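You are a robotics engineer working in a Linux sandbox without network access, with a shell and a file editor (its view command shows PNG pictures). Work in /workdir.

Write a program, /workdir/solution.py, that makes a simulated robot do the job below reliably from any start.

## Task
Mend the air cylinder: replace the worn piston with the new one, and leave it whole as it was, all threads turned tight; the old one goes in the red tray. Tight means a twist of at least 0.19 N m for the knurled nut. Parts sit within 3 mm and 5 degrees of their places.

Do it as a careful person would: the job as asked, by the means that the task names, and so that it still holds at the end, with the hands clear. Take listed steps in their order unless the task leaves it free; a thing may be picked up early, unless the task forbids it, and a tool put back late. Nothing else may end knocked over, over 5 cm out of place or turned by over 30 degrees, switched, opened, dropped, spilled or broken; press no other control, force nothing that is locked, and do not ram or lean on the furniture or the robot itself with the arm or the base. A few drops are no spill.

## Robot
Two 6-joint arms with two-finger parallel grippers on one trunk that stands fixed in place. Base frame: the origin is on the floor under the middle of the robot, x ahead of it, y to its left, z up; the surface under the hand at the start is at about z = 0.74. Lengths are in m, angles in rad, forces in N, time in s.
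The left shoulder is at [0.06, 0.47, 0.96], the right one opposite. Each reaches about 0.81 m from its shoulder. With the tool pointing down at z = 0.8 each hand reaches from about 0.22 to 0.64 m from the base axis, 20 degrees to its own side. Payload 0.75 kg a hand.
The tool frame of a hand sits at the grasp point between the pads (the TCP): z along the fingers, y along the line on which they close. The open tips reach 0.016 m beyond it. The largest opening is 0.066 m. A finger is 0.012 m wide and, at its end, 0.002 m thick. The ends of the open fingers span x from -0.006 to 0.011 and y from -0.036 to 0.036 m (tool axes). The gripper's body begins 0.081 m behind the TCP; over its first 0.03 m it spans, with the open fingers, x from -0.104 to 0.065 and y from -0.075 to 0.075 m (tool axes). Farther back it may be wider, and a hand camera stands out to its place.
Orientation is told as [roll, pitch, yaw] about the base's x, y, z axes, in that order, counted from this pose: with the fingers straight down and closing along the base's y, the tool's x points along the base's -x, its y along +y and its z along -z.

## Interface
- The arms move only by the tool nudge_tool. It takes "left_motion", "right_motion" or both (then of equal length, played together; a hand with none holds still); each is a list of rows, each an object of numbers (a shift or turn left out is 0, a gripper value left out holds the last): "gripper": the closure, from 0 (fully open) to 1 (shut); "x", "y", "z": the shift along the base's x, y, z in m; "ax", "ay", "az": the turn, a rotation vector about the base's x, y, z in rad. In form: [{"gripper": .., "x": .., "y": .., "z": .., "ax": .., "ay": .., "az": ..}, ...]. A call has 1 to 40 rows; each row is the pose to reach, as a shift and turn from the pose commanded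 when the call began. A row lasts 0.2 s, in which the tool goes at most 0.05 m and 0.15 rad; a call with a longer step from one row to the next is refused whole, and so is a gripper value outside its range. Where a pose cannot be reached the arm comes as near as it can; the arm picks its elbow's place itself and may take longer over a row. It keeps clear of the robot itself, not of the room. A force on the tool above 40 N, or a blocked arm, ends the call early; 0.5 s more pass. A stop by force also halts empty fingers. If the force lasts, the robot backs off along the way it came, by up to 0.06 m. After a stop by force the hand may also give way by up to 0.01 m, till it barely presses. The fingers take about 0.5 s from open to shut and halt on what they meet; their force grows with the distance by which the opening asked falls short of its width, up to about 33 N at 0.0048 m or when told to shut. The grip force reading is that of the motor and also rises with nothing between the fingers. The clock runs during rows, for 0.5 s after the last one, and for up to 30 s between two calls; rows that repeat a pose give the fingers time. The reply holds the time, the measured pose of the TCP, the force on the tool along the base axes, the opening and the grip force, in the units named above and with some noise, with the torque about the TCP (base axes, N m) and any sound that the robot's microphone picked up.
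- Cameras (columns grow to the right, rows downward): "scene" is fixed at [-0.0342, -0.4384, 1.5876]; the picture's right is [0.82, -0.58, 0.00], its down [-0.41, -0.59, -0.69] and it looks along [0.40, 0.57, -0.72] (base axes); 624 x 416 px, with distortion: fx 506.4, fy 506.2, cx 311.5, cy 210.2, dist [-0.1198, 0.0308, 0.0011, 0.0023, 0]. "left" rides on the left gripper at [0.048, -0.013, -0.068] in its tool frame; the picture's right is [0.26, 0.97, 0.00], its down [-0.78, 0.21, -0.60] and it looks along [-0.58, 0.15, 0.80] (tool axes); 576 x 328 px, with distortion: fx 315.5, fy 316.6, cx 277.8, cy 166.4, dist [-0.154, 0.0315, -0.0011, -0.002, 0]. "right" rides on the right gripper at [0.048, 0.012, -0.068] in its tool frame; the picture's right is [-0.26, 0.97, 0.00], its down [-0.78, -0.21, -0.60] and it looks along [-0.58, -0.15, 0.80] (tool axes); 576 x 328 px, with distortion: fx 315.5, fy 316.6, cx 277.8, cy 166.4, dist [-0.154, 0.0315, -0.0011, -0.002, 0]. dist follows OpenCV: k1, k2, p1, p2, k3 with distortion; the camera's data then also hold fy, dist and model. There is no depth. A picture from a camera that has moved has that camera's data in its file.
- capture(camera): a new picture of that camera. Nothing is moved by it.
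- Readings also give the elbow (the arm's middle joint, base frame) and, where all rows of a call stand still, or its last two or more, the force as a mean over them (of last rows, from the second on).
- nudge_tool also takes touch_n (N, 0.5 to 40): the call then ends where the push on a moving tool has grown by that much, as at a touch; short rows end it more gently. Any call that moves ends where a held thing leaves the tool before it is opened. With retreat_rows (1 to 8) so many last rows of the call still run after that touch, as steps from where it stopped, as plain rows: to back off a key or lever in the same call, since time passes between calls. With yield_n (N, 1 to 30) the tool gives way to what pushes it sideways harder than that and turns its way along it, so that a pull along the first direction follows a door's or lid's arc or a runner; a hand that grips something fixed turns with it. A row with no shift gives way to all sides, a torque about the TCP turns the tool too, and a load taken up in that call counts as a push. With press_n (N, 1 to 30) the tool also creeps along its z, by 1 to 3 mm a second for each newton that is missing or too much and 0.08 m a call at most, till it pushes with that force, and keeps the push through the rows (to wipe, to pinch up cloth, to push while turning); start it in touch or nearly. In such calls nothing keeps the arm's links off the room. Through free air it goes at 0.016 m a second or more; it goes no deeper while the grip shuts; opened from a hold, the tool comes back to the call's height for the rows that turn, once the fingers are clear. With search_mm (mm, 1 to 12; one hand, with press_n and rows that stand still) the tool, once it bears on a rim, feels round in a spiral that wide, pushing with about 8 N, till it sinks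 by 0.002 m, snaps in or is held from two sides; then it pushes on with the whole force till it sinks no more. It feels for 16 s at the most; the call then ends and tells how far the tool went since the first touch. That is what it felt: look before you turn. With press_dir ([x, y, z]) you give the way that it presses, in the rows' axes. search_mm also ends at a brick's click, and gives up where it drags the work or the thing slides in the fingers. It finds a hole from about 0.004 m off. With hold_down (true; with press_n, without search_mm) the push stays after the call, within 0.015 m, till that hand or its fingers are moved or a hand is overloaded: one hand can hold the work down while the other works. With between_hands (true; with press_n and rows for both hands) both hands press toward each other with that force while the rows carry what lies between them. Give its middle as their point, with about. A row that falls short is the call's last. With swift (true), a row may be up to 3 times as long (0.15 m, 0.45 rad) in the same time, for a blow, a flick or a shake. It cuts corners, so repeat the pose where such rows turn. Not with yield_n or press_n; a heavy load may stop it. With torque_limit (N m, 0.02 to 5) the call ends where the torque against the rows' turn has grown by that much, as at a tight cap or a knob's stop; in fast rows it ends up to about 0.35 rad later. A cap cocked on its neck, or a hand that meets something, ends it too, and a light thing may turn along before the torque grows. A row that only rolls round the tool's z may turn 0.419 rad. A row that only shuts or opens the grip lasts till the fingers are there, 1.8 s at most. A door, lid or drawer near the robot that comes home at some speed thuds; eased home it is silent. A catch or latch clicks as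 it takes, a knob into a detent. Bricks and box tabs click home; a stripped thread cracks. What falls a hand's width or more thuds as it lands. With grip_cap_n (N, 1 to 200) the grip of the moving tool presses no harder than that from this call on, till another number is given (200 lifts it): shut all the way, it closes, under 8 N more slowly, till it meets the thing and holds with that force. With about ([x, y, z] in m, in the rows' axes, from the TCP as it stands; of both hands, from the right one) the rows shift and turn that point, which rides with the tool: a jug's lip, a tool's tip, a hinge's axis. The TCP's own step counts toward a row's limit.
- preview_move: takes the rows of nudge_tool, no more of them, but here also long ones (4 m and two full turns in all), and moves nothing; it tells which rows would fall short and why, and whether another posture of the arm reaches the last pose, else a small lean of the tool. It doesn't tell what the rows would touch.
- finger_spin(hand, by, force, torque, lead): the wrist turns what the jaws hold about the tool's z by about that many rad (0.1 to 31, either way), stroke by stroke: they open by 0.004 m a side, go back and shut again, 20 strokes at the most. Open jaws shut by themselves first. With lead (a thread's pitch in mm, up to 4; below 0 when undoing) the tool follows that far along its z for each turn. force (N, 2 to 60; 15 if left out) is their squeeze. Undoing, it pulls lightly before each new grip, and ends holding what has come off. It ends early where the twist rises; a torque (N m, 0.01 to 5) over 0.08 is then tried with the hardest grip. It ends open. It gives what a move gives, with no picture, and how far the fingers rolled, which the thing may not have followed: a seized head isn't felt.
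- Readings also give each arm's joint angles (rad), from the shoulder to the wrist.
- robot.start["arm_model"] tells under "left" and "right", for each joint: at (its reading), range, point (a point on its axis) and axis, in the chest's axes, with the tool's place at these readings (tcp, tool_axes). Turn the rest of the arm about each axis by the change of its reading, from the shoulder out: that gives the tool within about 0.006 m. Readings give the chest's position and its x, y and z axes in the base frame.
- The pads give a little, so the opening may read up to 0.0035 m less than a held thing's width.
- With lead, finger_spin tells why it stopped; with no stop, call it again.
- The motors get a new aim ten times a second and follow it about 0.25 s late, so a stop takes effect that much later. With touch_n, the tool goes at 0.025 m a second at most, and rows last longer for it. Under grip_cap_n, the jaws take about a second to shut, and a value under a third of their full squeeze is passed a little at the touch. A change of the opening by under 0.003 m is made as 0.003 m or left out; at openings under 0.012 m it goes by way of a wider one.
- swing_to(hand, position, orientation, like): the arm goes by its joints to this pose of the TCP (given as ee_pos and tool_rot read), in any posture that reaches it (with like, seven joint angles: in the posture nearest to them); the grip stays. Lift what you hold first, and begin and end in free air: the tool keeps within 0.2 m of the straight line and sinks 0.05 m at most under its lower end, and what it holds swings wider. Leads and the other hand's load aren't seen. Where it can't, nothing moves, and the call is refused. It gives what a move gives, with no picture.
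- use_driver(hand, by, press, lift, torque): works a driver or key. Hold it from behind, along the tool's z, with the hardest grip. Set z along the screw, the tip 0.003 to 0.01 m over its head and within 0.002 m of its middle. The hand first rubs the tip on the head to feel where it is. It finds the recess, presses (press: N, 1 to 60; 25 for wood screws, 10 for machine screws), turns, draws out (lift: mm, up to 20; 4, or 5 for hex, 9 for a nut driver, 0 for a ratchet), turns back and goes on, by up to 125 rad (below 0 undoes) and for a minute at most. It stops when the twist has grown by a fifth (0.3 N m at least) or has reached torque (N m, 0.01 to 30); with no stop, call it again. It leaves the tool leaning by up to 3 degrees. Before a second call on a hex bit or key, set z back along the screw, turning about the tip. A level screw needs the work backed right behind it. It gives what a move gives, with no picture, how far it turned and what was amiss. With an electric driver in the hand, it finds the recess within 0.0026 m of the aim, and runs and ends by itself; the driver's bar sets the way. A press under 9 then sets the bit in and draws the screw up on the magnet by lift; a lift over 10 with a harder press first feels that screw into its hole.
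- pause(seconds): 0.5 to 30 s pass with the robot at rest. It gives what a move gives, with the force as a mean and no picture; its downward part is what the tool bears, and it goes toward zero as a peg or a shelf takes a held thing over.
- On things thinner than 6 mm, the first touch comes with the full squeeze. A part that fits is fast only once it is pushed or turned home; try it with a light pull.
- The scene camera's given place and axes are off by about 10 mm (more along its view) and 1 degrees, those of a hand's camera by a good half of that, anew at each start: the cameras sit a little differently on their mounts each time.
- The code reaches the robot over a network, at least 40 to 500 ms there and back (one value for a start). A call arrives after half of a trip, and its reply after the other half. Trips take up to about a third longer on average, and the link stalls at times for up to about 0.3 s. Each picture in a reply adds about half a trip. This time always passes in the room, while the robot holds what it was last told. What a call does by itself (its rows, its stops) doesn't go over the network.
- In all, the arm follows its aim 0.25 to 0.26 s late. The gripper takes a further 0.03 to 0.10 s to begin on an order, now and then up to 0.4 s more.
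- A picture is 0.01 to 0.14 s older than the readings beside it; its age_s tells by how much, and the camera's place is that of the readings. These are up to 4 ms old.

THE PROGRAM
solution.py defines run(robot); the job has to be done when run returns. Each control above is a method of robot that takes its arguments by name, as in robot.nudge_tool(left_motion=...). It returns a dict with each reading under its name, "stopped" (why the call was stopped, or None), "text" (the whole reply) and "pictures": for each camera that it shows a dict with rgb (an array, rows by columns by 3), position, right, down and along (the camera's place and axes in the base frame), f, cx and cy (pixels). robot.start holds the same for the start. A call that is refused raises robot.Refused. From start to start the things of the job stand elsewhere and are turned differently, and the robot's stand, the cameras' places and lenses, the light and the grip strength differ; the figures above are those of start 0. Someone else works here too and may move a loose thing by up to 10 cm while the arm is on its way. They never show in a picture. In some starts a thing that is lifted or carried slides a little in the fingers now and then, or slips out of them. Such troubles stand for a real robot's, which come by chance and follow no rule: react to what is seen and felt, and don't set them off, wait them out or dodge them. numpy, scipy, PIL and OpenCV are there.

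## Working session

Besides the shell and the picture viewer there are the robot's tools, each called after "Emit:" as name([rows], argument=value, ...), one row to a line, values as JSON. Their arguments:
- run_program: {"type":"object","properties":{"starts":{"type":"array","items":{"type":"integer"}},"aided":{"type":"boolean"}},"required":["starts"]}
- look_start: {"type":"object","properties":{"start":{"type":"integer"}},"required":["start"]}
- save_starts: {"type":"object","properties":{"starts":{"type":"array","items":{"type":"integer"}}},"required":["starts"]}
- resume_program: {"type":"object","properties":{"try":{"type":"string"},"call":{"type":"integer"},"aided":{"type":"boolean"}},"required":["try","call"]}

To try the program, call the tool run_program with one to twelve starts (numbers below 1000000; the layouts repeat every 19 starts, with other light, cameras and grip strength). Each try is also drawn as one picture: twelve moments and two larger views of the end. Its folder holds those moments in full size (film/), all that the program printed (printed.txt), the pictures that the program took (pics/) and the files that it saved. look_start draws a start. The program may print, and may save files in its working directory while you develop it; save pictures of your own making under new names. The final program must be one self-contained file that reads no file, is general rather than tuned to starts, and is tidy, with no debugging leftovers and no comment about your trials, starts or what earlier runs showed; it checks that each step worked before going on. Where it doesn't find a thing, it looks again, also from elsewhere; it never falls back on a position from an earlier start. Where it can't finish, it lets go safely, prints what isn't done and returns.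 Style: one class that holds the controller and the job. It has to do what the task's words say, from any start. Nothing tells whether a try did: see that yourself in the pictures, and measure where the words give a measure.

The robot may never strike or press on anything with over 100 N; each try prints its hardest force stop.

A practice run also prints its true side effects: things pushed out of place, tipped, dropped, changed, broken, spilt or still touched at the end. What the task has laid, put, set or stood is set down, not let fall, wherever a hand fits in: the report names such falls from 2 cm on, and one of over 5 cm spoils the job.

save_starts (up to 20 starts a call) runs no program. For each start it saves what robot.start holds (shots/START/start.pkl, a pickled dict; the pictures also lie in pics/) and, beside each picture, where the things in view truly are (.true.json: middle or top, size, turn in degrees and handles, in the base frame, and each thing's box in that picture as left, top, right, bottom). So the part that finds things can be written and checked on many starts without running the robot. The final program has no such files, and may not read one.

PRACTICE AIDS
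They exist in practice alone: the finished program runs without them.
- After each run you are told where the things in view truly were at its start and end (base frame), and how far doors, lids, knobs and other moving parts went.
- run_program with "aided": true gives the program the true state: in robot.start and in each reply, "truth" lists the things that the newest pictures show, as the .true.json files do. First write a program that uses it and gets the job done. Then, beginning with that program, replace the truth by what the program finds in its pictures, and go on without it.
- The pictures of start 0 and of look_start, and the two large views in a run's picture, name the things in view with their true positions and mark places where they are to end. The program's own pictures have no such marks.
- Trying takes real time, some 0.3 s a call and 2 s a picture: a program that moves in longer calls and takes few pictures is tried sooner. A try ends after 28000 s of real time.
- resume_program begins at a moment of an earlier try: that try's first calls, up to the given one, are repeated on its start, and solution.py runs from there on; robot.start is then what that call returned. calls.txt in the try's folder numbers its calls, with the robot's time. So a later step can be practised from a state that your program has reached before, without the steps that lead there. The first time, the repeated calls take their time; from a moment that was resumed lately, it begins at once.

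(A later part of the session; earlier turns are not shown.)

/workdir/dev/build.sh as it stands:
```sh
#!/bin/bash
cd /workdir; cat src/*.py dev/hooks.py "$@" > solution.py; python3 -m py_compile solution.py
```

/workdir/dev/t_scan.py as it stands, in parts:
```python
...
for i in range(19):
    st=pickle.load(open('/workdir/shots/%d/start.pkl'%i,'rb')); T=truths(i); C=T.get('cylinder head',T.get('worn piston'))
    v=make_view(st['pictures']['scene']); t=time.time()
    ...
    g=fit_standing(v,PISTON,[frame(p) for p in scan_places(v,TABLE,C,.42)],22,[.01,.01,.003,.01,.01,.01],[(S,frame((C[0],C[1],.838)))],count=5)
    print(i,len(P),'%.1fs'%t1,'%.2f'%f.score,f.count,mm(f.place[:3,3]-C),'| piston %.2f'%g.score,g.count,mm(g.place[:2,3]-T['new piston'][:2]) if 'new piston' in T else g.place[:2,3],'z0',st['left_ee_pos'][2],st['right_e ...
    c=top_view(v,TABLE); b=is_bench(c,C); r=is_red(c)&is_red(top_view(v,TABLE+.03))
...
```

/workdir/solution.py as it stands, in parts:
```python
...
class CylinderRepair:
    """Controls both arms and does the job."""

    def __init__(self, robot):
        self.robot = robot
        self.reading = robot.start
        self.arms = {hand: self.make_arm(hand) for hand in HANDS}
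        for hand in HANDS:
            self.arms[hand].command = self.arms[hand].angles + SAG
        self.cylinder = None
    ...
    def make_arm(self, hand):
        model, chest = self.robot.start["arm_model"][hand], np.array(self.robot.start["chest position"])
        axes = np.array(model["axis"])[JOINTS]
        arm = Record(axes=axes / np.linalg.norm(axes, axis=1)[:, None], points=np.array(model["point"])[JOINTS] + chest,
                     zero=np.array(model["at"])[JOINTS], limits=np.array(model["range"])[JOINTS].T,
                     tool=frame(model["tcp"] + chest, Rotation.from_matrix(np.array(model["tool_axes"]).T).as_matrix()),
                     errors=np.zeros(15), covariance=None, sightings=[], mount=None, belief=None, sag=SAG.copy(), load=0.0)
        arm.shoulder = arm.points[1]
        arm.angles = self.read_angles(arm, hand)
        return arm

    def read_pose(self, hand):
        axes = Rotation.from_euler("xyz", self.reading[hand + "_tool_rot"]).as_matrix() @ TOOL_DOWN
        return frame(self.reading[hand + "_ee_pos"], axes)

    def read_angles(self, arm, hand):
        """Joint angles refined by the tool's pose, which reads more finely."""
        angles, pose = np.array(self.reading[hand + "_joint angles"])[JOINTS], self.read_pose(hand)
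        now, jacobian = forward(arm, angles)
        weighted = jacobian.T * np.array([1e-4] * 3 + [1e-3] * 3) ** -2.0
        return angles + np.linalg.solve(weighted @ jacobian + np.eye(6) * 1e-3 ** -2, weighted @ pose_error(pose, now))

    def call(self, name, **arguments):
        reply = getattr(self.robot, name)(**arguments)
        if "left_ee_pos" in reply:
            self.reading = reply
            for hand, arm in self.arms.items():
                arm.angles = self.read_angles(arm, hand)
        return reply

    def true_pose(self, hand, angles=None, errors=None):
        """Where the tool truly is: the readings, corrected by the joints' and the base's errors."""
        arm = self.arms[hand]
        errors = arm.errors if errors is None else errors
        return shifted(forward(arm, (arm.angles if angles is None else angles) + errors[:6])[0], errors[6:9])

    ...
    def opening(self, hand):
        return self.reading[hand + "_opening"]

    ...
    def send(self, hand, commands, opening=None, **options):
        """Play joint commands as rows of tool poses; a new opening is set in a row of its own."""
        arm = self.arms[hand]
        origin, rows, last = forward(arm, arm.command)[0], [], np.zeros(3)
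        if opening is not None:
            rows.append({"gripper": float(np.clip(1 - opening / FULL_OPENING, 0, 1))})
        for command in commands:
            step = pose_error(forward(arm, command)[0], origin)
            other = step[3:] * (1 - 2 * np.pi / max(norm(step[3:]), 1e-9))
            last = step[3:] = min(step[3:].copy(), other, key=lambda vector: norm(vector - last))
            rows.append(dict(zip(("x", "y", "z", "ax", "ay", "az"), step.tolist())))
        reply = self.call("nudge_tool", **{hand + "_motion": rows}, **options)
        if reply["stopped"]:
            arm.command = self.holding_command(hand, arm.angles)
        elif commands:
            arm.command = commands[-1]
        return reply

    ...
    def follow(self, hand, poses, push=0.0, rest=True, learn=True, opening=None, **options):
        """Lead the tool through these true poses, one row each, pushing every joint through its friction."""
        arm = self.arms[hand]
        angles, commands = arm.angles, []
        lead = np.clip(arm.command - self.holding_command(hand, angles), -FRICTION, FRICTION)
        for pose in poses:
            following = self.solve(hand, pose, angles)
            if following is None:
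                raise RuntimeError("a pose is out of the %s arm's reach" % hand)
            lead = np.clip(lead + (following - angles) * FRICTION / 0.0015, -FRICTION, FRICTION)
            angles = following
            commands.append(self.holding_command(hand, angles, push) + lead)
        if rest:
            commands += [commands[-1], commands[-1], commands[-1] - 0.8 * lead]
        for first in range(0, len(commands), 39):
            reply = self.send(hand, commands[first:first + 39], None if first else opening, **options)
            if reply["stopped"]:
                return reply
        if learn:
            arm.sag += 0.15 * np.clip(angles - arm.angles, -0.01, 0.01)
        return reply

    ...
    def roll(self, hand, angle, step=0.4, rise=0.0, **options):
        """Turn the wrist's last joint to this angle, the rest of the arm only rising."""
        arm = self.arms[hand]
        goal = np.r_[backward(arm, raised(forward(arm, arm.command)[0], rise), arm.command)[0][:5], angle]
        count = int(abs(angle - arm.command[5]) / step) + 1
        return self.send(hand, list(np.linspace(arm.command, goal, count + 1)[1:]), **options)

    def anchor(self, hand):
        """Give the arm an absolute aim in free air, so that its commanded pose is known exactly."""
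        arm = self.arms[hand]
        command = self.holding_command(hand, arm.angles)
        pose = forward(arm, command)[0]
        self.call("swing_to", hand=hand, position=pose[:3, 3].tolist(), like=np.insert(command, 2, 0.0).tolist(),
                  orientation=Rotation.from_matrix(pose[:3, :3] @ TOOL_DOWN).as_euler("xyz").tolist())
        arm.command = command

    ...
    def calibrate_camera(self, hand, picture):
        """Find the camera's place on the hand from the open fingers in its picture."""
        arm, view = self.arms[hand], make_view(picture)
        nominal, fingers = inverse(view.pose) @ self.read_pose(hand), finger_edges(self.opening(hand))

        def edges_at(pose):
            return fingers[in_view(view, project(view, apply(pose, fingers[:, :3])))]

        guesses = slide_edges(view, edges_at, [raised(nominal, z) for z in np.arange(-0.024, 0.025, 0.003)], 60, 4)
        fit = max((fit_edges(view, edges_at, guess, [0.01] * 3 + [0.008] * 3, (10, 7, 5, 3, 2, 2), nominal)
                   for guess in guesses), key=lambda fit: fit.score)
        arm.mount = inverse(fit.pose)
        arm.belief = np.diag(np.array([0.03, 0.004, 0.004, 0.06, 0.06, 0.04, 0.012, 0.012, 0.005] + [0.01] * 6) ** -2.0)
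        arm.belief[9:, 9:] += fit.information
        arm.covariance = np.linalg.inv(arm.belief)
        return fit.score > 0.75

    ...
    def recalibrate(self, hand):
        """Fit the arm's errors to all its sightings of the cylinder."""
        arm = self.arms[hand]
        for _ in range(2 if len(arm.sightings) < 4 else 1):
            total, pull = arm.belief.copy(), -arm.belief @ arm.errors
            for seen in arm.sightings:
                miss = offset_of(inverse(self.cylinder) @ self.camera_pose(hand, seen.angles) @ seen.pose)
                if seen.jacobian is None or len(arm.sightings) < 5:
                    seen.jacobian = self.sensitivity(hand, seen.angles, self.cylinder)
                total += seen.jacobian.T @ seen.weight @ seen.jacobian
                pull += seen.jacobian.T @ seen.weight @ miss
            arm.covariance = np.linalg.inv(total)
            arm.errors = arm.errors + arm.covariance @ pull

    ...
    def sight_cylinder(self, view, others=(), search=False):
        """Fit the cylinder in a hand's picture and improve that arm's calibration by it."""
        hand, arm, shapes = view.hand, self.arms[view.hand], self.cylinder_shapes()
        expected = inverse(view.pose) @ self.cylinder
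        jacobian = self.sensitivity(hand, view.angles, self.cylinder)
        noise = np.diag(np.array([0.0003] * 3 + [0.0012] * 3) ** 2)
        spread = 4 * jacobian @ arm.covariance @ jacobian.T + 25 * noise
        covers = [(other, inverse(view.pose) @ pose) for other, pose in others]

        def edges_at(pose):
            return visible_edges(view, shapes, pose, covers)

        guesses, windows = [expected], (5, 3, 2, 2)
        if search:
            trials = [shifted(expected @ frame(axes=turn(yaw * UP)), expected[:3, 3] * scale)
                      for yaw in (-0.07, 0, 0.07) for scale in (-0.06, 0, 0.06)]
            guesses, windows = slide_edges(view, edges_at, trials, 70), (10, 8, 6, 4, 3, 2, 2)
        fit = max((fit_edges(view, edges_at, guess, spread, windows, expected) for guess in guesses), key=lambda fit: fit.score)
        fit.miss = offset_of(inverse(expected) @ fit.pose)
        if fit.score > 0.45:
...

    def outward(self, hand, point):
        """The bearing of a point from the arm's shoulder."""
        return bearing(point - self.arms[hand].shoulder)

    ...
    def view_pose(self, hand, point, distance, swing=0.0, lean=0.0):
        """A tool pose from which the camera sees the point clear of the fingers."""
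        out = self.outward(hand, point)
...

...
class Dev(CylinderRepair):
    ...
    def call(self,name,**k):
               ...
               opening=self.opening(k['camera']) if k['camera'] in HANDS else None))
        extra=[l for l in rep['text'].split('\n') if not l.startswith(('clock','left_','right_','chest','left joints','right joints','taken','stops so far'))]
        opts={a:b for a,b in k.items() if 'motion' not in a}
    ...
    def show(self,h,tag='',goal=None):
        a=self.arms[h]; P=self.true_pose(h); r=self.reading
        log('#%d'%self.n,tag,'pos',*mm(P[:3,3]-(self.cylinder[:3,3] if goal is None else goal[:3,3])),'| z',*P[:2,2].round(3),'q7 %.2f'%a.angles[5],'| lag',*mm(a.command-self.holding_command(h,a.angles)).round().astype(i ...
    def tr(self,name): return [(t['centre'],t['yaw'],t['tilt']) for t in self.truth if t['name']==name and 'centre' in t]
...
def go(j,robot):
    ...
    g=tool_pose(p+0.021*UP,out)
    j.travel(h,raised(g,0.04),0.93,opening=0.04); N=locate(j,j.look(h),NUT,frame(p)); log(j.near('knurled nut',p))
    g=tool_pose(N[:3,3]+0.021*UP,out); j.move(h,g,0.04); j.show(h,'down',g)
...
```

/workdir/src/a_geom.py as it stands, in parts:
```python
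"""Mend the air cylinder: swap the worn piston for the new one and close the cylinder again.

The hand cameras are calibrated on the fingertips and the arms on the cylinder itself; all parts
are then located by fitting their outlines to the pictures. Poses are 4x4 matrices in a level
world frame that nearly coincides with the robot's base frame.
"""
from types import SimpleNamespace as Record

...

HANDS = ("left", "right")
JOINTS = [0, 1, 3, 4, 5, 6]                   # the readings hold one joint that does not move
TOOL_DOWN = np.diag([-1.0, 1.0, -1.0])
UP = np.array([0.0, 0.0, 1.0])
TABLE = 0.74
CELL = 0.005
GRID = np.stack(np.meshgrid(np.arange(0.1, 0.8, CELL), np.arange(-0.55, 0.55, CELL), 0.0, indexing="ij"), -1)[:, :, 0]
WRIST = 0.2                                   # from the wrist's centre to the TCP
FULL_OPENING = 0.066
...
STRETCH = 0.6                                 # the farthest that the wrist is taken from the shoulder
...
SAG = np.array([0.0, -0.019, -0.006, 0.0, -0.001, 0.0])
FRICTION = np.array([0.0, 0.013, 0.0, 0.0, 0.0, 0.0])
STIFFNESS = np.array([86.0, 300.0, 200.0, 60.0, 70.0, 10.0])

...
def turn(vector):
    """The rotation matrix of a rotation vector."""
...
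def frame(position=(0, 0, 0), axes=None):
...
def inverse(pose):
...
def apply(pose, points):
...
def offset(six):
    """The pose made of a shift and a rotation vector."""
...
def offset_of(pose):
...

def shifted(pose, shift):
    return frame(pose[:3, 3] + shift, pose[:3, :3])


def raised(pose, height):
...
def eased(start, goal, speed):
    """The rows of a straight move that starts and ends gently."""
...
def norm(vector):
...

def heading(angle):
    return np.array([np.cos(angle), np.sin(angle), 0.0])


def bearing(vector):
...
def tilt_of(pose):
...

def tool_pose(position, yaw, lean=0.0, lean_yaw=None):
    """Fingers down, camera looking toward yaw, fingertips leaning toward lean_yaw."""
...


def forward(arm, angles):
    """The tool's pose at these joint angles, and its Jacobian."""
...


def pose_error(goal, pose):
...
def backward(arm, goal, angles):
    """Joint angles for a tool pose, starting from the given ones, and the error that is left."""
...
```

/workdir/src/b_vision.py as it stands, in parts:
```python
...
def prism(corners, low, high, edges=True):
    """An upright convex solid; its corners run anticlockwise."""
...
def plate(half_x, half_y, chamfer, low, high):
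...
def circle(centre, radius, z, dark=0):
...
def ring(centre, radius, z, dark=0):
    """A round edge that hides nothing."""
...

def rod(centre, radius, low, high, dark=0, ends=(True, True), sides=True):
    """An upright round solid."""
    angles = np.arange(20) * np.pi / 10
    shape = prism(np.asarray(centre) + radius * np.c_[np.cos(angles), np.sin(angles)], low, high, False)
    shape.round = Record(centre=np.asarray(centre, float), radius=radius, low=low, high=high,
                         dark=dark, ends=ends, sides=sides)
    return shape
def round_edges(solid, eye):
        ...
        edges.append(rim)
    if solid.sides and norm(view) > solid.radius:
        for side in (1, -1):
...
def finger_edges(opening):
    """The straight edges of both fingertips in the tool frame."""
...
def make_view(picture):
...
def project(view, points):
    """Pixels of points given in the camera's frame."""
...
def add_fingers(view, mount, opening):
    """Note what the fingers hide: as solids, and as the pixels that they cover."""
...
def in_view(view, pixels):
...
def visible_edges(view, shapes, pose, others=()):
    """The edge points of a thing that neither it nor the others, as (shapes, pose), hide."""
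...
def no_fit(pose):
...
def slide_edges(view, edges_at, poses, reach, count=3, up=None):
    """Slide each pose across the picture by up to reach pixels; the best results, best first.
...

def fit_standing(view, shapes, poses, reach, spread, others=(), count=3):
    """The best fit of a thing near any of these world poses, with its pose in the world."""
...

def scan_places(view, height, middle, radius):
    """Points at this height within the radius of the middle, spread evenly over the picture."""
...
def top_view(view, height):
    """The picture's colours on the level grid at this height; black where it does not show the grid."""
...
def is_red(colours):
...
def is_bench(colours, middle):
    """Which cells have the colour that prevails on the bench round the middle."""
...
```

View /tmp/m.png

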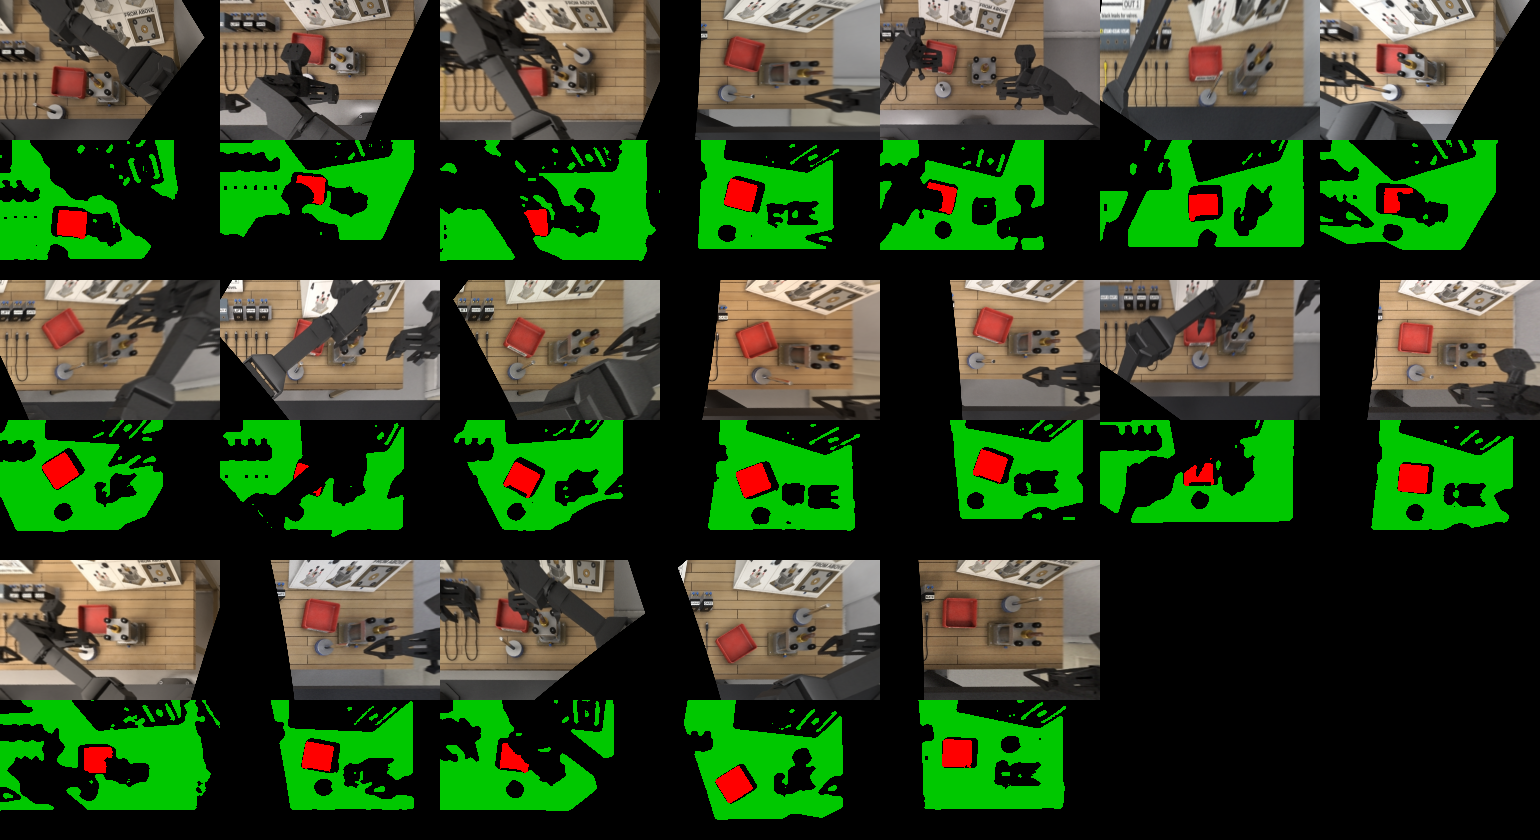

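```bash
cd /workdir; cp -r src /workdir/dev/src_v0; cat > src/c_parts.py <<'E'


# ---------------------------------------------------------------------------------- the parts
# The cylinder's and the head's frames lie in the head's top face, a nut's and a piston's in its foot.

HEAD_TOP = 0.098                              # above the bench
STUDS = [np.array([x, y, 0.0]) for x, y in ((-0.038, -0.038), (0.038, 0.038), (-0.038, 0.038), (0.038, -0.038))]
STUD_TOP = 0.014
THREAD = 0.0075                               # a nut's travel from the start of the thread to its seat
LEAD = 0.00125 / (2 * np.pi)                  # its travel for each radian
MOUTH_TOP = -0.016
BORE_FLOOR = -0.068
ROD_TOP = 0.057
TRAY_SIZE = np.array([0.15, 0.14, 0.03])
TRAY_FLOOR = 0.004

BODY = [prism([[0.056, -0.072], [0.056, 0.072], [-0.056, 0.072], [-0.056, -0.072]], -HEAD_TOP, -0.088),
        plate(0.05, 0.05, 0.008, -0.088, BORE_FLOOR), rod((0, 0), 0.045, BORE_FLOOR, MOUTH_TOP),
        *(rod(stud, 0.0036, BORE_FLOOR, 0.0, ends=(False, False)) for stud in STUDS)]
BODY_POSTS = [(0.091, -0.088), (0.068, 0.025), (0.01, ROD_TOP)]
MOUTH = [ring((0, 0), 0.0422, MOUTH_TOP)]
COVER = [plate(0.05, 0.05, 0.0085, -0.016, 0.0), rod((0, 0), 0.018, 0.0, 0.0168)]


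def nut_shapes(centre):
    return [rod(centre, 0.01225, 0.006, 0.017, dark=1), ring(centre, 0.0043, 0.017)]


# foot, contact: heights of the underside and of the grip; depth: of that grip beyond the TCP;
# width, span: the opening when held and when approached; posts: (radius, top) of the room it takes;
# swing: the step in which its pivoting in the fingers is searched; sway: lean kept in hand to right it;
# draw: the lift that frees it from the cylinder; stops: heights above its seat where it may stay;
# ledge: the height on the cylinder where it lands if it falls beside its seat; yaws: turns to search.
NUT = dict(shapes=nut_shapes((0, 0)), foot=0.0, contact=0.0115, depth=0.0095, width=0.0238, span=0.034, weight=0.0,
           posts=[(0.0125, 0.017)], swing=0.15, sway=0.0, draw=0.025, stops=(0, 0.0025, 0.005, THREAD, 0.011),
           ledge=0.0, yaws=(0,))
HEAD = dict(shapes=COVER + [ring((0, 0), 0.0084, 0.0172)] + [ring(stud, 0.0046, 0.0) for stud in STUDS],
            foot=-0.016, contact=0.011, depth=0.011, width=0.0357, span=0.052, weight=5.0,
            posts=[(0.066, 0.0), (0.018, 0.018)], swing=0.07, sway=0.1, draw=0.09, stops=(0, 0.01, 0.02, 0.03),
            ledge=0.03, yaws=(0, -0.15, 0.15, -0.3, 0.3, -0.45, 0.45, -0.6, 0.6, -0.75, 0.75))
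PISTON = dict(shapes=[rod((0, 0), 0.0395, 0.0015, 0.02), rod((0, 0), 0.008, 0.02, 0.1235)],
              foot=0.0, contact=0.098, depth=0.006, width=0.0155, span=0.044, weight=4.5,
              posts=[(0.04, 0.02), (0.008, 0.125)], swing=0.05, sway=0.06, draw=0.1, stops=(0, 0.017, 0.034, 0.05),
              ledge=MOUTH_TOP, yaws=(0,))
E
python3 - <<'E'
s=open('/workdir/src/b_vision.py').read()
s=s.replace("np.asarray(centre) + radius * np.c_[np.cos(angles), np.sin(angles)]","centre + radius * np.c_[np.cos(angles), np.sin(angles)]")
s=s.replace("    angles = np.arange(20) * np.pi / 10\n","    centre, angles = np.asarray(centre, float)[:2], np.arange(20) * np.pi / 10\n")
s=s.replace("Record(centre=np.asarray(centre, float), radius=radius, low=low, high=high,\n                         dark=dark, ends=ends, sides=sides)","Record(centre=centre, radius=radius, low=low, high=high, dark=dark, ends=ends)")
s=s.replace(", ends=(True, True), sides=True)",", ends=(True, True))").replace("if solid.sides and norm(view)","if norm(view)")
old=s[s.index("def fit_standing"):s.index("def scan_places")]
new='''def merit(fit):
    return fit.score * np.sqrt(fit.count)


def fit_standing(view, shapes, poses, reach, spread, others=(), taken=()):
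    """The best fit of a thing near these world poses but clear of the taken points; place is its world pose."""
    back = inverse(view.pose)
    covers = [(other, back @ pose) for other, pose in others]

    def edges_at(pose):
        return visible_edges(view, shapes, pose, covers)

    guesses = [back @ pose for pose in poses]
    if reach:
        guesses = slide_edges(view, edges_at, guesses, reach, 4 + 3 * len(taken), back[:3, 2])
        guesses = [guess for guess in guesses
                   if all(norm(((view.pose @ guess)[:3, 3] - point)[:2]) > 0.018 for point in taken)][:4]
    fit = max([no_fit(back)] + [fit_edges(view, edges_at, guess, spread) for guess in guesses], key=merit)
    fit.place = view.pose @ fit.pose
    return fit


'''
s=s.replace(old,new)
s+='''

def fit_tray(views, middle, before=None):
    """The tray's pose from where the views show red or bench, or None if they leave it in doubt."""
    evidence = np.zeros(GRID.shape[:2], np.float32)
    for view in views:
        foot, rim = top_view(view, TABLE + TRAY_FLOOR), top_view(view, TABLE + TRAY_SIZE[2])
        evidence += 1.0 * (is_red(foot) & is_red(rim)) - (is_bench(foot, middle) | is_bench(rim, middle))
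    cells = np.stack(np.meshgrid(*[np.arange(-22, 23) * CELL] * 2, 0.0, indexing="ij"), -1)[:, :, 0]
    yaws = np.arange(0, np.pi, np.pi / 30)
    masks = [(np.abs(cells @ turn(yaw * UP))[..., :2] < TRAY_SIZE[:2] / 2 - 0.004).all(-1) for yaw in yaws]
    scores = np.array([cv2.filter2D(evidence.clip(-1, 1), -1, np.float32(mask / mask.sum()), borderType=cv2.BORDER_CONSTANT)
                       for mask in masks])
    score = scores.max(0)
    places = GRID[score > score.max() - 0.03]
    if score.max() < 0.15:
        return None
    if before is not None and np.linalg.norm(places[:, :2] - before[:2, 3], axis=1).min() < 0.01:
        return before
    if score.max() < 0.45 or np.ptp(places, axis=0).max() > 0.03:
        return None
    return frame(places.mean(0) + TABLE * UP, turn(yaws[scores.max((1, 2)).argmax()] * UP))
'''
open('/workdir/src/b_vision.py','w').write(s)
s=open('/workdir/src/a_geom.py').read()
s=s.replace('''def shifted(pose, shift):''','''def spread_about(origin, deviations):
    """The covariance of a pose that may shift along and turn about the axes of a frame in it."""
    axes = origin[:3, :3]
    carry = np.block([[axes, np.cross(origin[:3, 3], axes.T).T], [np.zeros((3, 3)), axes]])
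    return carry @ np.diag(np.square(deviations)) @ carry.T


def turned_about(pose, point, vector):
    return frame(point, turn(vector)) @ shifted(pose, -np.asarray(point))


def shifted(pose, shift):''')
s=s.replace('''def heading(angle):''','''def apart(a, b):
    """The level distance between two poses."""
    return norm(a[:2, 3] - b[:2, 3])


def heading(angle):''')
old=s[s.index('def tool_pose'):s.index('def forward')]
s=s.replace(old,'''def yaw_of(tool):
    return bearing(tool[:3, 1]) - np.pi / 2


def tool_pose(position, yaw, lean=0.0):
    """Fingers down, with the camera looking and the fingertips leaning toward yaw."""
    return frame(position, turn(lean * np.cross(heading(yaw), UP)) @ turn(yaw * UP) @ TOOL_DOWN)


def hand_points(opening):
    """Points on the underside of the hand, in the tool frame."""
    fingers = [(x * half, y * (opening / 2 + out), z) for x in (-1, 1) for y in (-1, 1)
               for half, out, z in ((0.008, 0.003, 0.016), (0.012, 0.01, 0), (0.016, 0.017, -0.016), (0.03, 0.027, -0.04))]
    rail = [(x, y, -0.072) for x in np.linspace(-0.03, 0.065, 7) for y in np.linspace(-0.077, 0.077, 11)]
    block = [(x, y, -0.09) for x in np.linspace(-0.112, -0.04, 6) for y in np.linspace(-0.05, 0.05, 7)]
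    return np.array(fingers + rail + block)


''')
s=s.replace("HANDS = (\"left\", \"right\")\n","HANDS = (\"left\", \"right\")\nTRIES = 6\n")
s=s.replace("STIFFNESS = np.array([86.0, 300.0, 200.0, 60.0, 70.0, 10.0])","""STIFFNESS = np.array([86.0, 300.0, 200.0, 60.0, 70.0, 7.7])

SWEEP = 2.9                                   # half of the wrist's stroke on a nut
STROKE_OPENING = 0.031                        # clears both the nut and the piston rod
SNUG, TIGHT = 0.13, 0.29                      # twists as the wrist feels them, its own friction included""")
open('/workdir/src/a_geom.py','w').write(s)
E
cat > src/d_ctrl.py <<'E'


class CylinderRepair:
    """Controls both arms and does the job."""

    def __init__(self, robot):
        self.robot = robot
        self.reading = robot.start
        self.arms = {hand: self.make_arm(hand) for hand in HANDS}
        self.nuts = [self.make_part("nut", NUT, stud) for stud in STUDS]
        self.head = self.make_part("head", HEAD, (0, 0, 0))
        self.worn = self.make_part("worn piston", PISTON, (0, 0, BORE_FLOOR))
        self.new = self.make_part("new piston", PISTON, (0, 0, BORE_FLOOR))
        self.parts = self.nuts + [self.head, self.worn, self.new]
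        self.cylinder = self.tray = self.head_place = None
        self.bench = np.zeros(GRID.shape[:2], bool)
        self.corrections = {camera: np.eye(4) for camera in HANDS + ("scene",)}

    @staticmethod
    def make_part(name, kind, seat):
        return Record(name=name, seat=frame(seat), pose=None, seated=kind is not PISTON, **kind)

    # ------------------------------------------------------------------------------ arm state

    def make_arm(self, hand):
        model, chest = self.robot.start["arm_model"][hand], np.array(self.robot.start["chest position"])
        axes = np.array(model["axis"])[JOINTS]
        arm = Record(axes=axes / np.linalg.norm(axes, axis=1)[:, None], points=np.array(model["point"])[JOINTS] + chest,
                     zero=np.array(model["at"])[JOINTS], limits=np.array(model["range"])[JOINTS].T,
                     tool=frame(model["tcp"] + chest, Rotation.from_matrix(np.array(model["tool_axes"]).T).as_matrix()),
                     errors=np.zeros(15), covariance=None, sightings=[], mount=None, belief=None,
                     sag=SAG.copy(), part=None, grip=None, load=0.0, parked=False)
        arm.angles = self.read_angles(arm, hand)
        arm.command = arm.angles + SAG
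        return arm

    def read_pose(self, hand):
        axes = Rotation.from_euler("xyz", self.reading[hand + "_tool_rot"]).as_matrix() @ TOOL_DOWN
        return frame(self.reading[hand + "_ee_pos"], axes)

    def read_angles(self, arm, hand):
        """Joint angles refined by the tool's pose, which reads more finely."""
        angles, pose = np.array(self.reading[hand + "_joint angles"])[JOINTS], self.read_pose(hand)
        now, jacobian = forward(arm, angles)
        weighted = jacobian.T * np.array([1e-4] * 3 + [1e-3] * 3) ** -2.0
        return angles + np.linalg.solve(weighted @ jacobian + np.eye(6) * 1e-3 ** -2, weighted @ pose_error(pose, now))

    def call(self, name, **arguments):
        try:
            reply = getattr(self.robot, name)(**arguments)
        except self.robot.Refused as refusal:
            raise RuntimeError("the robot refused a call: %s" % refusal) from refusal
        if "left_ee_pos" in reply:
            self.reading = reply
            for hand, arm in self.arms.items():
                arm.angles = self.read_angles(arm, hand)
                if arm.part:
                    arm.part.pose = self.true_pose(hand) @ arm.grip
        return reply

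    def true_pose(self, hand, angles=None, errors=None):
        """Where the tool truly is: the readings, corrected by the joints' and the base's errors."""
        arm = self.arms[hand]
        errors = arm.errors if errors is None else errors
        return shifted(forward(arm, (arm.angles if angles is None else angles) + errors[:6])[0], errors[6:9])

    def solve(self, hand, goal, near=None):
        """The joint readings at which the tool truly has this pose; without near, with the wrist unwound."""
        arm = self.arms[hand]
        near = np.r_[arm.angles[:5], 0.0] if near is None else near
        angles, error = backward(arm, shifted(goal, -arm.errors[6:9]), near + arm.errors[:6])
        if error > 1e-4:
            raise RuntimeError("a pose is out of the %s arm's reach" % hand)
        return angles - arm.errors[:6]

    def opening(self, hand):
        return self.reading[hand + "_opening"]

    def shoulder(self, hand):
        return self.arms[hand].points[1] + self.arms[hand].errors[6:9]

    def outward(self, hand, point):
        """The bearing of a point from the arm's shoulder."""
        return bearing(point - self.shoulder(hand))

    def stretch(self, hand, pose):
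        return norm(apply(pose, (0, 0, -WRIST)) - self.shoulder(hand))

    def least_lean(self, hand, point):
        """How far the fingers must lean outward to reach a point; below zero where there is reach to spare."""
        away, leans = point - self.shoulder(hand), np.arange(-0.2, 1.2, 0.005)
        stretches = np.hypot(norm(away[:2]) - WRIST * np.sin(leans), away[2] + WRIST * np.cos(leans))
        return float(leans[stretches < STRETCH].min(initial=1.5))

    def reachable(self, hand, pose, about=None):
        """The pose, leant outward about a point as far as the arm's reach requires."""
        about = pose[:3, 3] if about is None else about
        axis = np.cross(heading(self.outward(hand, about)), UP)
        for lean in np.arange(0, 1.2, 0.004):
            leant = turned_about(pose, about, lean * axis)
            if self.stretch(hand, leant) < STRETCH + 0.001:
                return leant
        raise RuntimeError("a place is out of the %s arm's reach" % hand)

    # ------------------------------------------------------------------------------ motion

    def send(self, hand, commands, opening=None, **options):
        """Play joint commands as rows of tool poses, after a row for a new opening; tells whether all ran."""
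        arm = self.arms[hand]
        origin, rows, last = forward(arm, arm.command)[0], [], np.zeros(3)
        if opening is not None:
            rows.append({"gripper": float(np.clip(1 - opening / FULL_OPENING, 0, 1))})
        for command in commands:
            step = pose_error(forward(arm, command)[0], origin)
            other = step[3:] * (1 - 2 * np.pi / max(norm(step[3:]), 1e-9))
            last = step[3:] = min(step[3:].copy(), other, key=lambda vector: norm(vector - last))
            rows.append(dict(zip(("x", "y", "z", "ax", "ay", "az"), step.tolist())))
        arm.parked = False
        stopped = self.call("nudge_tool", **{hand + "_motion": rows}, **options)["stopped"]
        if stopped:
            self.anchor(hand)
        elif commands:
            arm.command = commands[-1]
        if arm.part and not self.holds(hand, arm.part):
            name, arm.part, arm.load = arm.part.name, None, 0.0
            raise RuntimeError("the %s slipped out of the fingers" % name)
        return not stopped

    def holds(self, hand, part):
        return -0.003 < self.opening(hand) - part.width < 0.004

    def holding_command(self, hand, angles):
        """The command under which the arm rests at these angles with its load."""
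        arm = self.arms[hand]
        return angles + arm.sag + forward(arm, angles)[1][2] * arm.load / STIFFNESS

    def anchor(self, hand):
        """Give the arm an absolute aim where it stands, so that its commanded pose is known exactly."""
        arm = self.arms[hand]
        arm.command = self.holding_command(hand, arm.angles)
        pose = forward(arm, arm.command)[0]
        with suppress(RuntimeError):
            self.call("swing_to", hand=hand, position=pose[:3, 3].tolist(), like=np.insert(arm.command, 2, 0.0).tolist(),
                      orientation=Rotation.from_matrix(pose[:3, :3] @ TOOL_DOWN).as_euler("xyz").tolist())

    def follow(self, hand, poses, opening=None, learn=False):
        """Lead the tool through these true poses, one row each, pushing the shoulder through its friction."""
        arm = self.arms[hand]
        angles, commands = arm.angles, []
        lead = np.clip(arm.command - self.holding_command(hand, angles), -FRICTION, FRICTION)
        for pose in poses:
            following = self.solve(hand, pose, angles)
            lead = np.clip(lead + (following - angles) * FRICTION / 0.0015, -FRICTION, FRICTION)
            angles = following
            commands.append(self.holding_command(hand, angles) + lead)
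        commands += [commands[-1], commands[-1], commands[-1] - 0.8 * lead]
        for first in range(0, len(commands), 39):
            if not self.send(hand, commands[first:first + 39], None if first else opening):
                raise RuntimeError("the %s hand met something" % hand)
        if learn and not arm.load:
            arm.sag += 0.1 * np.clip(angles - arm.angles, -0.01, 0.01)

    def move(self, hand, *goals, speed=0.12, **options):
        """Go straight from goal to goal, easing in and out."""
        starts = (self.true_pose(hand),) + goals
        self.follow(hand, [pose for a, b in zip(starts, goals) for pose in eased(a, b, speed)], **options)

    def rise(self, hand, height, speed=0.08):
        self.move(hand, self.reachable(hand, raised(self.true_pose(hand), height)), speed=speed)

    def roll(self, hand, angle, step=0.4, rise=0.0, **options):
        """Turn the wrist's last joint to this angle, the rest of the arm only rising."""
        arm = self.arms[hand]
        goal = np.r_[backward(arm, raised(forward(arm, arm.command)[0], rise), arm.command)[0][:5], angle]
        count = int(abs(angle - arm.command[5]) / step) + 1
        return self.send(hand, list(np.linspace(arm.command, goal, count + 1)[1:]), **options)

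    def set_opening(self, hand, opening):
        self.send(hand, [], opening)

    def travel(self, hand, goal, opening=None):
        """Go to a pose, passing above all that stands on the bench, once the other arm is out of the way."""
        for other in HANDS:
            if other != hand and self.cylinder is not None:
                self.park(other)
        self.cross(hand, goal, opening)

    def cross(self, hand, goal, opening=None):
        arm, start = self.arms[hand], self.true_pose(hand)
        hang = arm.part.contact + arm.part.depth - arm.part.foot if arm.part else 0.018
        height = max([TABLE + HEAD_TOP + STUD_TOP] + [top for _, _, top in self.posts(arm.part)]) + 0.018 + hang
        winding, way = self.solve(hand, goal)[5], [goal]
        unwind = abs(winding - arm.angles[5]) > 1.2
        if apart(start, goal) > 0.03 or unwind:
            if start[2, 3] < height - 0.005:
                self.rise(hand, height - start[2, 3], 0.12)
            if goal[2, 3] < height - 0.005:
                way.insert(0, self.reachable(hand, raised(goal, height - goal[2, 3])))
            self.anchor(hand)
        if unwind:
            self.roll(hand, winding)
        self.move(hand, *way, speed=0.15, opening=opening, learn=True)

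    def park(self, hand):
        """Take a hand to its own side, from where its camera overlooks the work."""
        arm = self.arms[hand]
        if not arm.parked:
            side = np.sign(self.shoulder(hand)[1])
            self.cross(hand, tool_pose(self.shoulder(hand) + (0.24, -0.03 * side, 0.1), -0.9 * side, 0.5), FULL_OPENING)
            arm.parked = True

    # ------------------------------------------------------------------------------ calibration

    def calibrate_camera(self, hand):
        """Find the camera's place on the hand from the open fingers in its picture."""
        arm, view = self.arms[hand], make_view(self.call("capture", camera=hand)["pictures"][hand])
        nominal, fingers = inverse(view.pose) @ self.read_pose(hand), finger_edges(self.opening(hand))

        def edges_at(pose):
            return fingers[in_view(view, project(view, apply(pose, fingers[:, :3])))]

        guesses = slide_edges(view, edges_at, [raised(nominal, z) for z in np.arange(-0.024, 0.025, 0.003)], 60, 4)
        fit = max((fit_edges(view, edges_at, guess, [0.01] * 3 + [0.008] * 3, (10, 7, 5, 3, 2, 2), nominal)
                   for guess in guesses), key=lambda fit: fit.score)
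        arm.mount = inverse(fit.pose)
        arm.belief = np.diag(np.array([0.05, 0.004, 0.004, 0.06, 0.06, 0.04, 0.02, 0.02, 0.005] + [0.01] * 6) ** -2.0)
        arm.belief[9:, 9:] += fit.information
        arm.covariance = np.linalg.inv(arm.belief)
        return fit.score > 0.75

    def camera_pose(self, hand, angles=None, errors=None):
        arm = self.arms[hand]
        errors = arm.errors if errors is None else errors
        return self.true_pose(hand, angles, errors) @ offset(errors[9:]) @ arm.mount

    def mount(self, hand):
        return offset(self.arms[hand].errors[9:]) @ self.arms[hand].mount

    def look(self, camera):
        """A new picture; for a hand, with the camera's true pose and the fingers noted."""
        view = make_view(self.call("capture", camera=camera)["pictures"][camera])
        view.camera = camera
        if camera in HANDS:
            view.pose, view.angles = self.camera_pose(camera), self.arms[camera].angles
            add_fingers(view, self.mount(camera), self.opening(camera))
        return view

    def overview(self):
        """Pictures from the scene camera and from the parked hands."""
        views = [self.look(camera) for camera in ["scene"] + [hand for hand in HANDS if self.arms[hand].parked]]
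        for view in views:
            view.pose = self.corrections[view.camera] @ view.pose
        return views

    def sensitivity(self, hand, angles):
        """How the cylinder seems displaced, in its own frame, for each of the arm's errors."""
        errors = self.arms[hand].errors
        base = inverse(self.cylinder) @ self.camera_pose(hand, angles)
        return np.stack([offset_of(base @ inverse(self.camera_pose(hand, angles, errors + 1e-5 * unit)) @ self.cylinder)
                         for unit in np.eye(len(errors))], 1) / 1e-5

    def recalibrate(self, hand):
        """Fit the arm's errors to all its sightings of the cylinder."""
        arm = self.arms[hand]
        for _ in range(2 if len(arm.sightings) < 4 else 1):
            total, pull = arm.belief.copy(), -arm.belief @ arm.errors
            for seen in arm.sightings:
                miss = offset_of(inverse(self.cylinder) @ self.camera_pose(hand, seen.angles) @ seen.pose)
                if len(arm.sightings) < 5:
                    seen.jacobian = self.sensitivity(hand, seen.angles)
                total += seen.jacobian.T @ seen.weight @ seen.jacobian
                pull += seen.jacobian.T @ seen.weight @ miss
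            arm.covariance = np.linalg.inv(total)
            arm.errors = arm.errors + arm.covariance @ pull

    def cylinder_shapes(self):
        shapes = BODY + (COVER if self.head.seated else MOUTH)
        for nut, stud in zip(self.nuts, STUDS):
            shapes += nut_shapes(stud) if nut.seated else [rod(stud, 0.004, 0.0, STUD_TOP - 0.0004, ends=(False, True))]
        return shapes

    def loose_shapes(self, but=None):
        return [(part.shapes, part.pose) for part in self.parts if part.pose is not None and not part.seated and part is not but]

    def sight_cylinder(self, view, search=False):
        """Fit the cylinder in a hand's picture and improve that arm's calibration by it."""
        hand, arm, shapes = view.camera, self.arms[view.camera], self.cylinder_shapes()
        expected = inverse(view.pose) @ self.cylinder
        jacobian = self.sensitivity(hand, view.angles)
        noise = np.diag(np.array([0.0003] * 3 + [0.0012] * 3) ** 2)
        spread = 4 * jacobian @ arm.covariance @ jacobian.T + 25 * noise
        covers = [(other, inverse(view.pose) @ pose) for other, pose in self.loose_shapes()]

        def edges_at(pose):
            return visible_edges(view, shapes, pose, covers)

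        guesses, windows = [expected], (5, 3, 2, 2)
        if search:
            trials = [shifted(expected @ frame(axes=turn(yaw * UP)), expected[:3, 3] * scale)
                      for yaw in (-0.07, 0, 0.07) for scale in (-0.06, 0, 0.06)]
            guesses, windows = slide_edges(view, edges_at, trials, 80), (10, 8, 6, 4, 3, 2, 2)
        fit = max([no_fit(expected)] + [fit_edges(view, edges_at, guess, spread, windows, expected) for guess in guesses], key=merit)
        if fit.score < 0.55 or fit.count < 60:
            return False
        weight = fit.information @ np.linalg.inv(np.eye(6) + noise @ fit.information)
        arm.sightings.append(Record(angles=view.angles, pose=fit.pose, weight=weight, jacobian=jacobian))
        self.recalibrate(hand)
        view.pose = self.camera_pose(hand, view.angles)
        return True

    def view_pose(self, hand, point, distance, swing=0.0, lean=0.0):
        """A tool pose from which the camera sees the point clear of the fingers."""
        out = self.outward(hand, point)
        pose = turned_about(tool_pose(point, out + swing), point, lean * np.cross(heading(out), UP))
        pose = pose @ frame((0.2 * distance + 0.008, 0, -distance))
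        return self.reachable(hand, raised(pose, 0.01), point) @ frame((0, 0, 0.01))

    def calibrate_arm(self, hand):
        """Look at the cylinder from several sides; tells whether it was there."""
        arm = self.arms[hand]
        for distance, swing, lean in ((0.14, 0, 0.1), (0.12, 0.9, 0), (0.13, 0, 0.3), (0.12, -0.9, 0), (0.17, 0.4, 0.2), (0.17, -0.4, 0)):
            if len(arm.sightings) < 4:
                self.travel(hand, self.view_pose(hand, self.cylinder[:3, 3], distance, swing, lean))
                view = self.look(hand)
                if self.sight_cylinder(view, search=len(arm.sightings) < 3) and len(arm.sightings) > 2:
                    self.note_bench(view)
        return len(arm.sightings) > 2
E
cat > src/e_job.py <<'E'

    # ------------------------------------------------------------------------------ finding things

    def note_bench(self, view):
        self.bench |= is_bench(top_view(view, TABLE), self.cylinder[:3, 3])

    def sweep(self, middle, radius):
        """Pictures of the bench round a point: from above it, from afar, then from all round."""
        for step in [np.zeros(3)] + [radius * heading(angle) for angle in np.arange(6) * np.pi / 3]:
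            point = np.r_[np.clip((middle + step)[0], 0.28, 0.56), np.clip((middle + step)[1], -0.35, 0.35), TABLE]
            hand = min(HANDS, key=lambda hand: norm(point - self.shoulder(hand)))
            if any(arm.part for arm in self.arms.values()):
                break
            self.travel(hand, self.view_pose(hand, point, 0.28), FULL_OPENING)
            yield self.look(hand)
            if not step.any():
                yield from self.overview()

    def find_cylinder(self):
        """Find the cylinder in an overview, and confirm it from close by with both hands."""
        middle = (self.shoulder("left") + self.shoulder("right")) / 2 + (0.36, 0, 0)
        for view in chain(self.overview(), self.sweep(middle, 0.17)):
            places = scan_places(view, TABLE + HEAD_TOP, middle, 0.35)
            for yaws in ((0,), np.arange(1, 12) * np.pi / 12):
                poses = [frame(place, turn(yaw * UP)) for place in places for yaw in yaws]
                fit = fit_standing(view, self.cylinder_shapes(), poses, 22, [0.01, 0.01, 0.015, 0.03, 0.03, 0.1])
                if fit.score > 0.6 and fit.count > 300:
                    self.cylinder = frame(np.r_[fit.place[:2, 3], TABLE + HEAD_TOP], turn(bearing(fit.place[:3, 0]) * UP))
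                    for part in self.nuts + [self.head, self.worn]:
                        part.pose = self.cylinder @ part.seat
                    if all(self.calibrate_arm(hand) for hand in HANDS):
                        return
                    for arm in self.arms.values():
                        arm.sightings, arm.errors, arm.covariance = [], np.zeros(15), np.linalg.inv(arm.belief)
                    break
        raise RuntimeError("the cylinder is not to be found")

    def scan(self, view, part, taken=()):
        """The pose of a part that stands on the bench somewhere in a view, or None."""
        middle, radius = (self.cylinder, 0.45) if part.pose is None else (part.pose, 0.25)
        poses = [frame(place - part.foot * UP, turn((bearing(middle[:3, 0]) + yaw) * UP))
                 for place in scan_places(view, TABLE, middle[:3, 3], radius) for yaw in part.yaws]
        fit = fit_standing(view, part.shapes, poses, 22, [0.01, 0.01, 0.003, 0.01, 0.01, 0.1],
                           self.covers(part), [*taken, *self.twins(part)])
        return fit.place if fit.score > 0.68 else None

    def covers(self, part):
        return [(self.cylinder_shapes(), self.cylinder)] + self.loose_shapes(part)

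    def twins(self, part):
        return [other.pose[:3, 3] for other in self.parts if other.shapes is part.shapes and other is not part and other.pose is not None]

    def fit_near(self, view, part):
        """The pose of a part near its last known place, on the cylinder or on the bench, or None."""
        covers, heights, fits = self.covers(part), [TABLE - part.foot], []
        if apart(part.pose, self.cylinder) < 0.09:
            poses = [raised(self.cylinder @ part.seat, height) for height in part.stops]
            fits.append(fit_standing(view, part.shapes, poses, 0, [0.0007, 0.0007, 0.003, 0.015, 0.015, 0.02], covers))
            fits[0].score += 0.08
            heights.append(self.cylinder[2, 3] + part.ledge)
        poses = [frame(np.r_[part.pose[:2, 3], height], turn((bearing(part.pose[:3, 0]) + yaw) * UP))
                 for height in heights for yaw in part.yaws[:3]]
        fits.append(fit_standing(view, part.shapes, poses, 40, [0.004, 0.004, 0.002, 0.01, 0.01, 0.1], covers, self.twins(part)))
        fit = max(fits, key=lambda fit: fit.score * (fit.count > 25))
        return fit.place if fit.score > 0.6 and fit.count > 25 else None

    def locate(self, part, target=None):
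        """Bring a hand above a part and fix the part's pose; the hand, and the lean with which to grasp it."""
        part.seated, wrong = False, []
        views = self.sweep(part.pose[:3, 3], 0.12)
        for _ in range(12):
            hand, lean = self.choose_arm(part, target)
            grasp = self.grasp_pose(hand, part, lean)
            back = part.contact * (0.2 + np.sin(lean)) * heading(yaw_of(grasp))
            self.travel(hand, self.reachable(hand, shifted(grasp, 0.05 * UP - back)), part.span + 0.004)
            view = self.look(hand)
            if apart(part.pose, self.cylinder) < 0.09:
                self.sight_cylinder(view)
            pose = self.fit_near(view, part)
            if pose is not None and norm(pose[:3, 3] - part.pose[:3, 3]) < 0.012:
                part.pose = pose
                return hand, lean
            if pose is None:
                wrong.append(part.pose[:3, 3])
                pose = next((pose for view in chain([view], views) if (pose := self.scan(view, part, wrong[1:])) is not None), None)
            if pose is None:
                break
            part.pose = pose
        raise RuntimeError("the %s is not to be found" % part.name)

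    def find_tray(self, views):
        """Fix the tray's pose from these views, or from more if they leave it in doubt."""
        middle = (self.cylinder if self.tray is None else self.tray)[:3, 3]
        more = self.sweep(middle, 0.2)
        while (pose := fit_tray(views, middle, self.tray)) is None:
            views = views + list(islice(more, 1)) if (view := None) is None else views
            if len(views) > 12:
                raise RuntimeError("the red tray is not to be found")
        self.tray = pose

    # ------------------------------------------------------------------------------ planning

    def posts(self, but=None):
        """The room that things take, as upright posts: (centre, radius, top)."""
        things = [(part.pose, part.posts) for part in self.parts if part is not but]
        things += [(self.cylinder, BODY_POSTS[:2]), (self.tray, [(norm(TRAY_SIZE[:2]) / 2, TRAY_SIZE[2])])]
        if but is not self.head:
            things.append((self.head_place, self.head.posts))
        return [(pose[:2, 3], radius, pose[2, 3] + top) for pose, posts in things if pose is not None for radius, top in posts]

    def clearance(self, pose, part):
        """The least gap between the hand, opened for this part, and the other things."""
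        points = apply(pose, hand_points(part.span))
        return min(np.maximum(np.linalg.norm(points[:, :2] - centre, axis=1) - radius, points[:, 2] - top).min()
                   for centre, radius, top in self.posts(part))

    def height_on_seat(self, part, pose=None):
        """How far above its seat a part is, or infinity if it is not on that seat's axis."""
        seat, pose = self.cylinder @ part.seat, part.pose if pose is None else pose
        height = pose[2, 3] - seat[2, 3]
        return height if apart(pose, seat) < 0.003 and height > -0.005 else np.inf

    def choose_arm(self, part, target):
        """The arm that takes a part to its target with the least lean, and that lean."""
        choices = []
        for hand, arm in self.arms.items():
            lean, penalty = 0.0, 1.0
            for pose in [part.pose] + [target] * (target is not None):
                if self.height_on_seat(part, pose) < np.inf:
                    pose, lift, sway = self.cylinder @ part.seat, part.draw, part.sway
                    away = heading(self.outward(hand, pose[:3, 3])) @ (pose[:3, 3] - self.cylinder[:3, 3])
                    penalty = 1 + 30 * max(away, 0)
                else:
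                    lift, sway = 0.03, 0.0
                lean = max(lean, self.least_lean(hand, pose[:3, 3] + (part.contact + part.depth + lift) * UP) + sway)
            distance = norm(part.pose[:3, 3] - self.shoulder(hand))
            choices.append((lean * penalty + 0.1 * distance + 0.015 * arm.parked, hand, lean))
        return min(choices)[1:]

    def grasp_pose(self, hand, part, lean):
        """The tool's pose for gripping a part, turned so that the hand is clear of other things."""
        contact, out = apply(part.pose, part.contact * UP), self.outward(hand, part.pose[:3, 3])
        if part is self.head:
            yaws = [self.outward(hand, self.cylinder[:3, 3]) + bearing(part.pose[:3, 0]) - bearing(self.cylinder[:3, 0])]
        else:
            yaws = [out] if self.height_on_seat(part) < np.inf else out + SWINGS
        poses = [self.reachable(hand, tool_pose(contact, yaw, lean) @ frame((0, 0, -part.depth)), contact) for yaw in yaws]
        return max(poses, key=lambda pose: min(self.clearance(pose, part), 0.012) - 1e-3 * tilt_of(pose) * (tilt_of(pose) > lean + 0.01))

    def carrying(self, hand, target, yaw=None):
        """The tool's pose that puts the held part at the target; a round part may be turned to suit the yaw."""
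        arm = self.arms[hand]
        pose = target @ inverse(arm.grip)
        if arm.part is not self.head:
            yaw = self.outward(hand, target[:3, 3]) if yaw is None else yaw
            pose = turned_about(pose, target[:3, 3], (yaw - yaw_of(pose)) * UP)
        return self.reachable(hand, pose, apply(target, arm.part.foot * UP))

    def free_places(self, part):
        """Poses in which the part would stand on bare bench, clear of all else, the nearest to the cylinder first."""
        radius = part.posts[0][0]
        room = cv2.distanceTransform(self.bench.astype(np.uint8), cv2.DIST_L2, 5) * CELL
        free = (room > max(0.9 * radius, 0.03)) & (GRID[..., 0] > 0.27 + radius / 2) & (GRID[..., 0] < self.cylinder[0, 3] + 0.08)
        for centre, size, _ in self.posts(part):
            free &= np.linalg.norm(GRID[..., :2] - centre, axis=-1) > size + max(radius + 0.012, 0.045)
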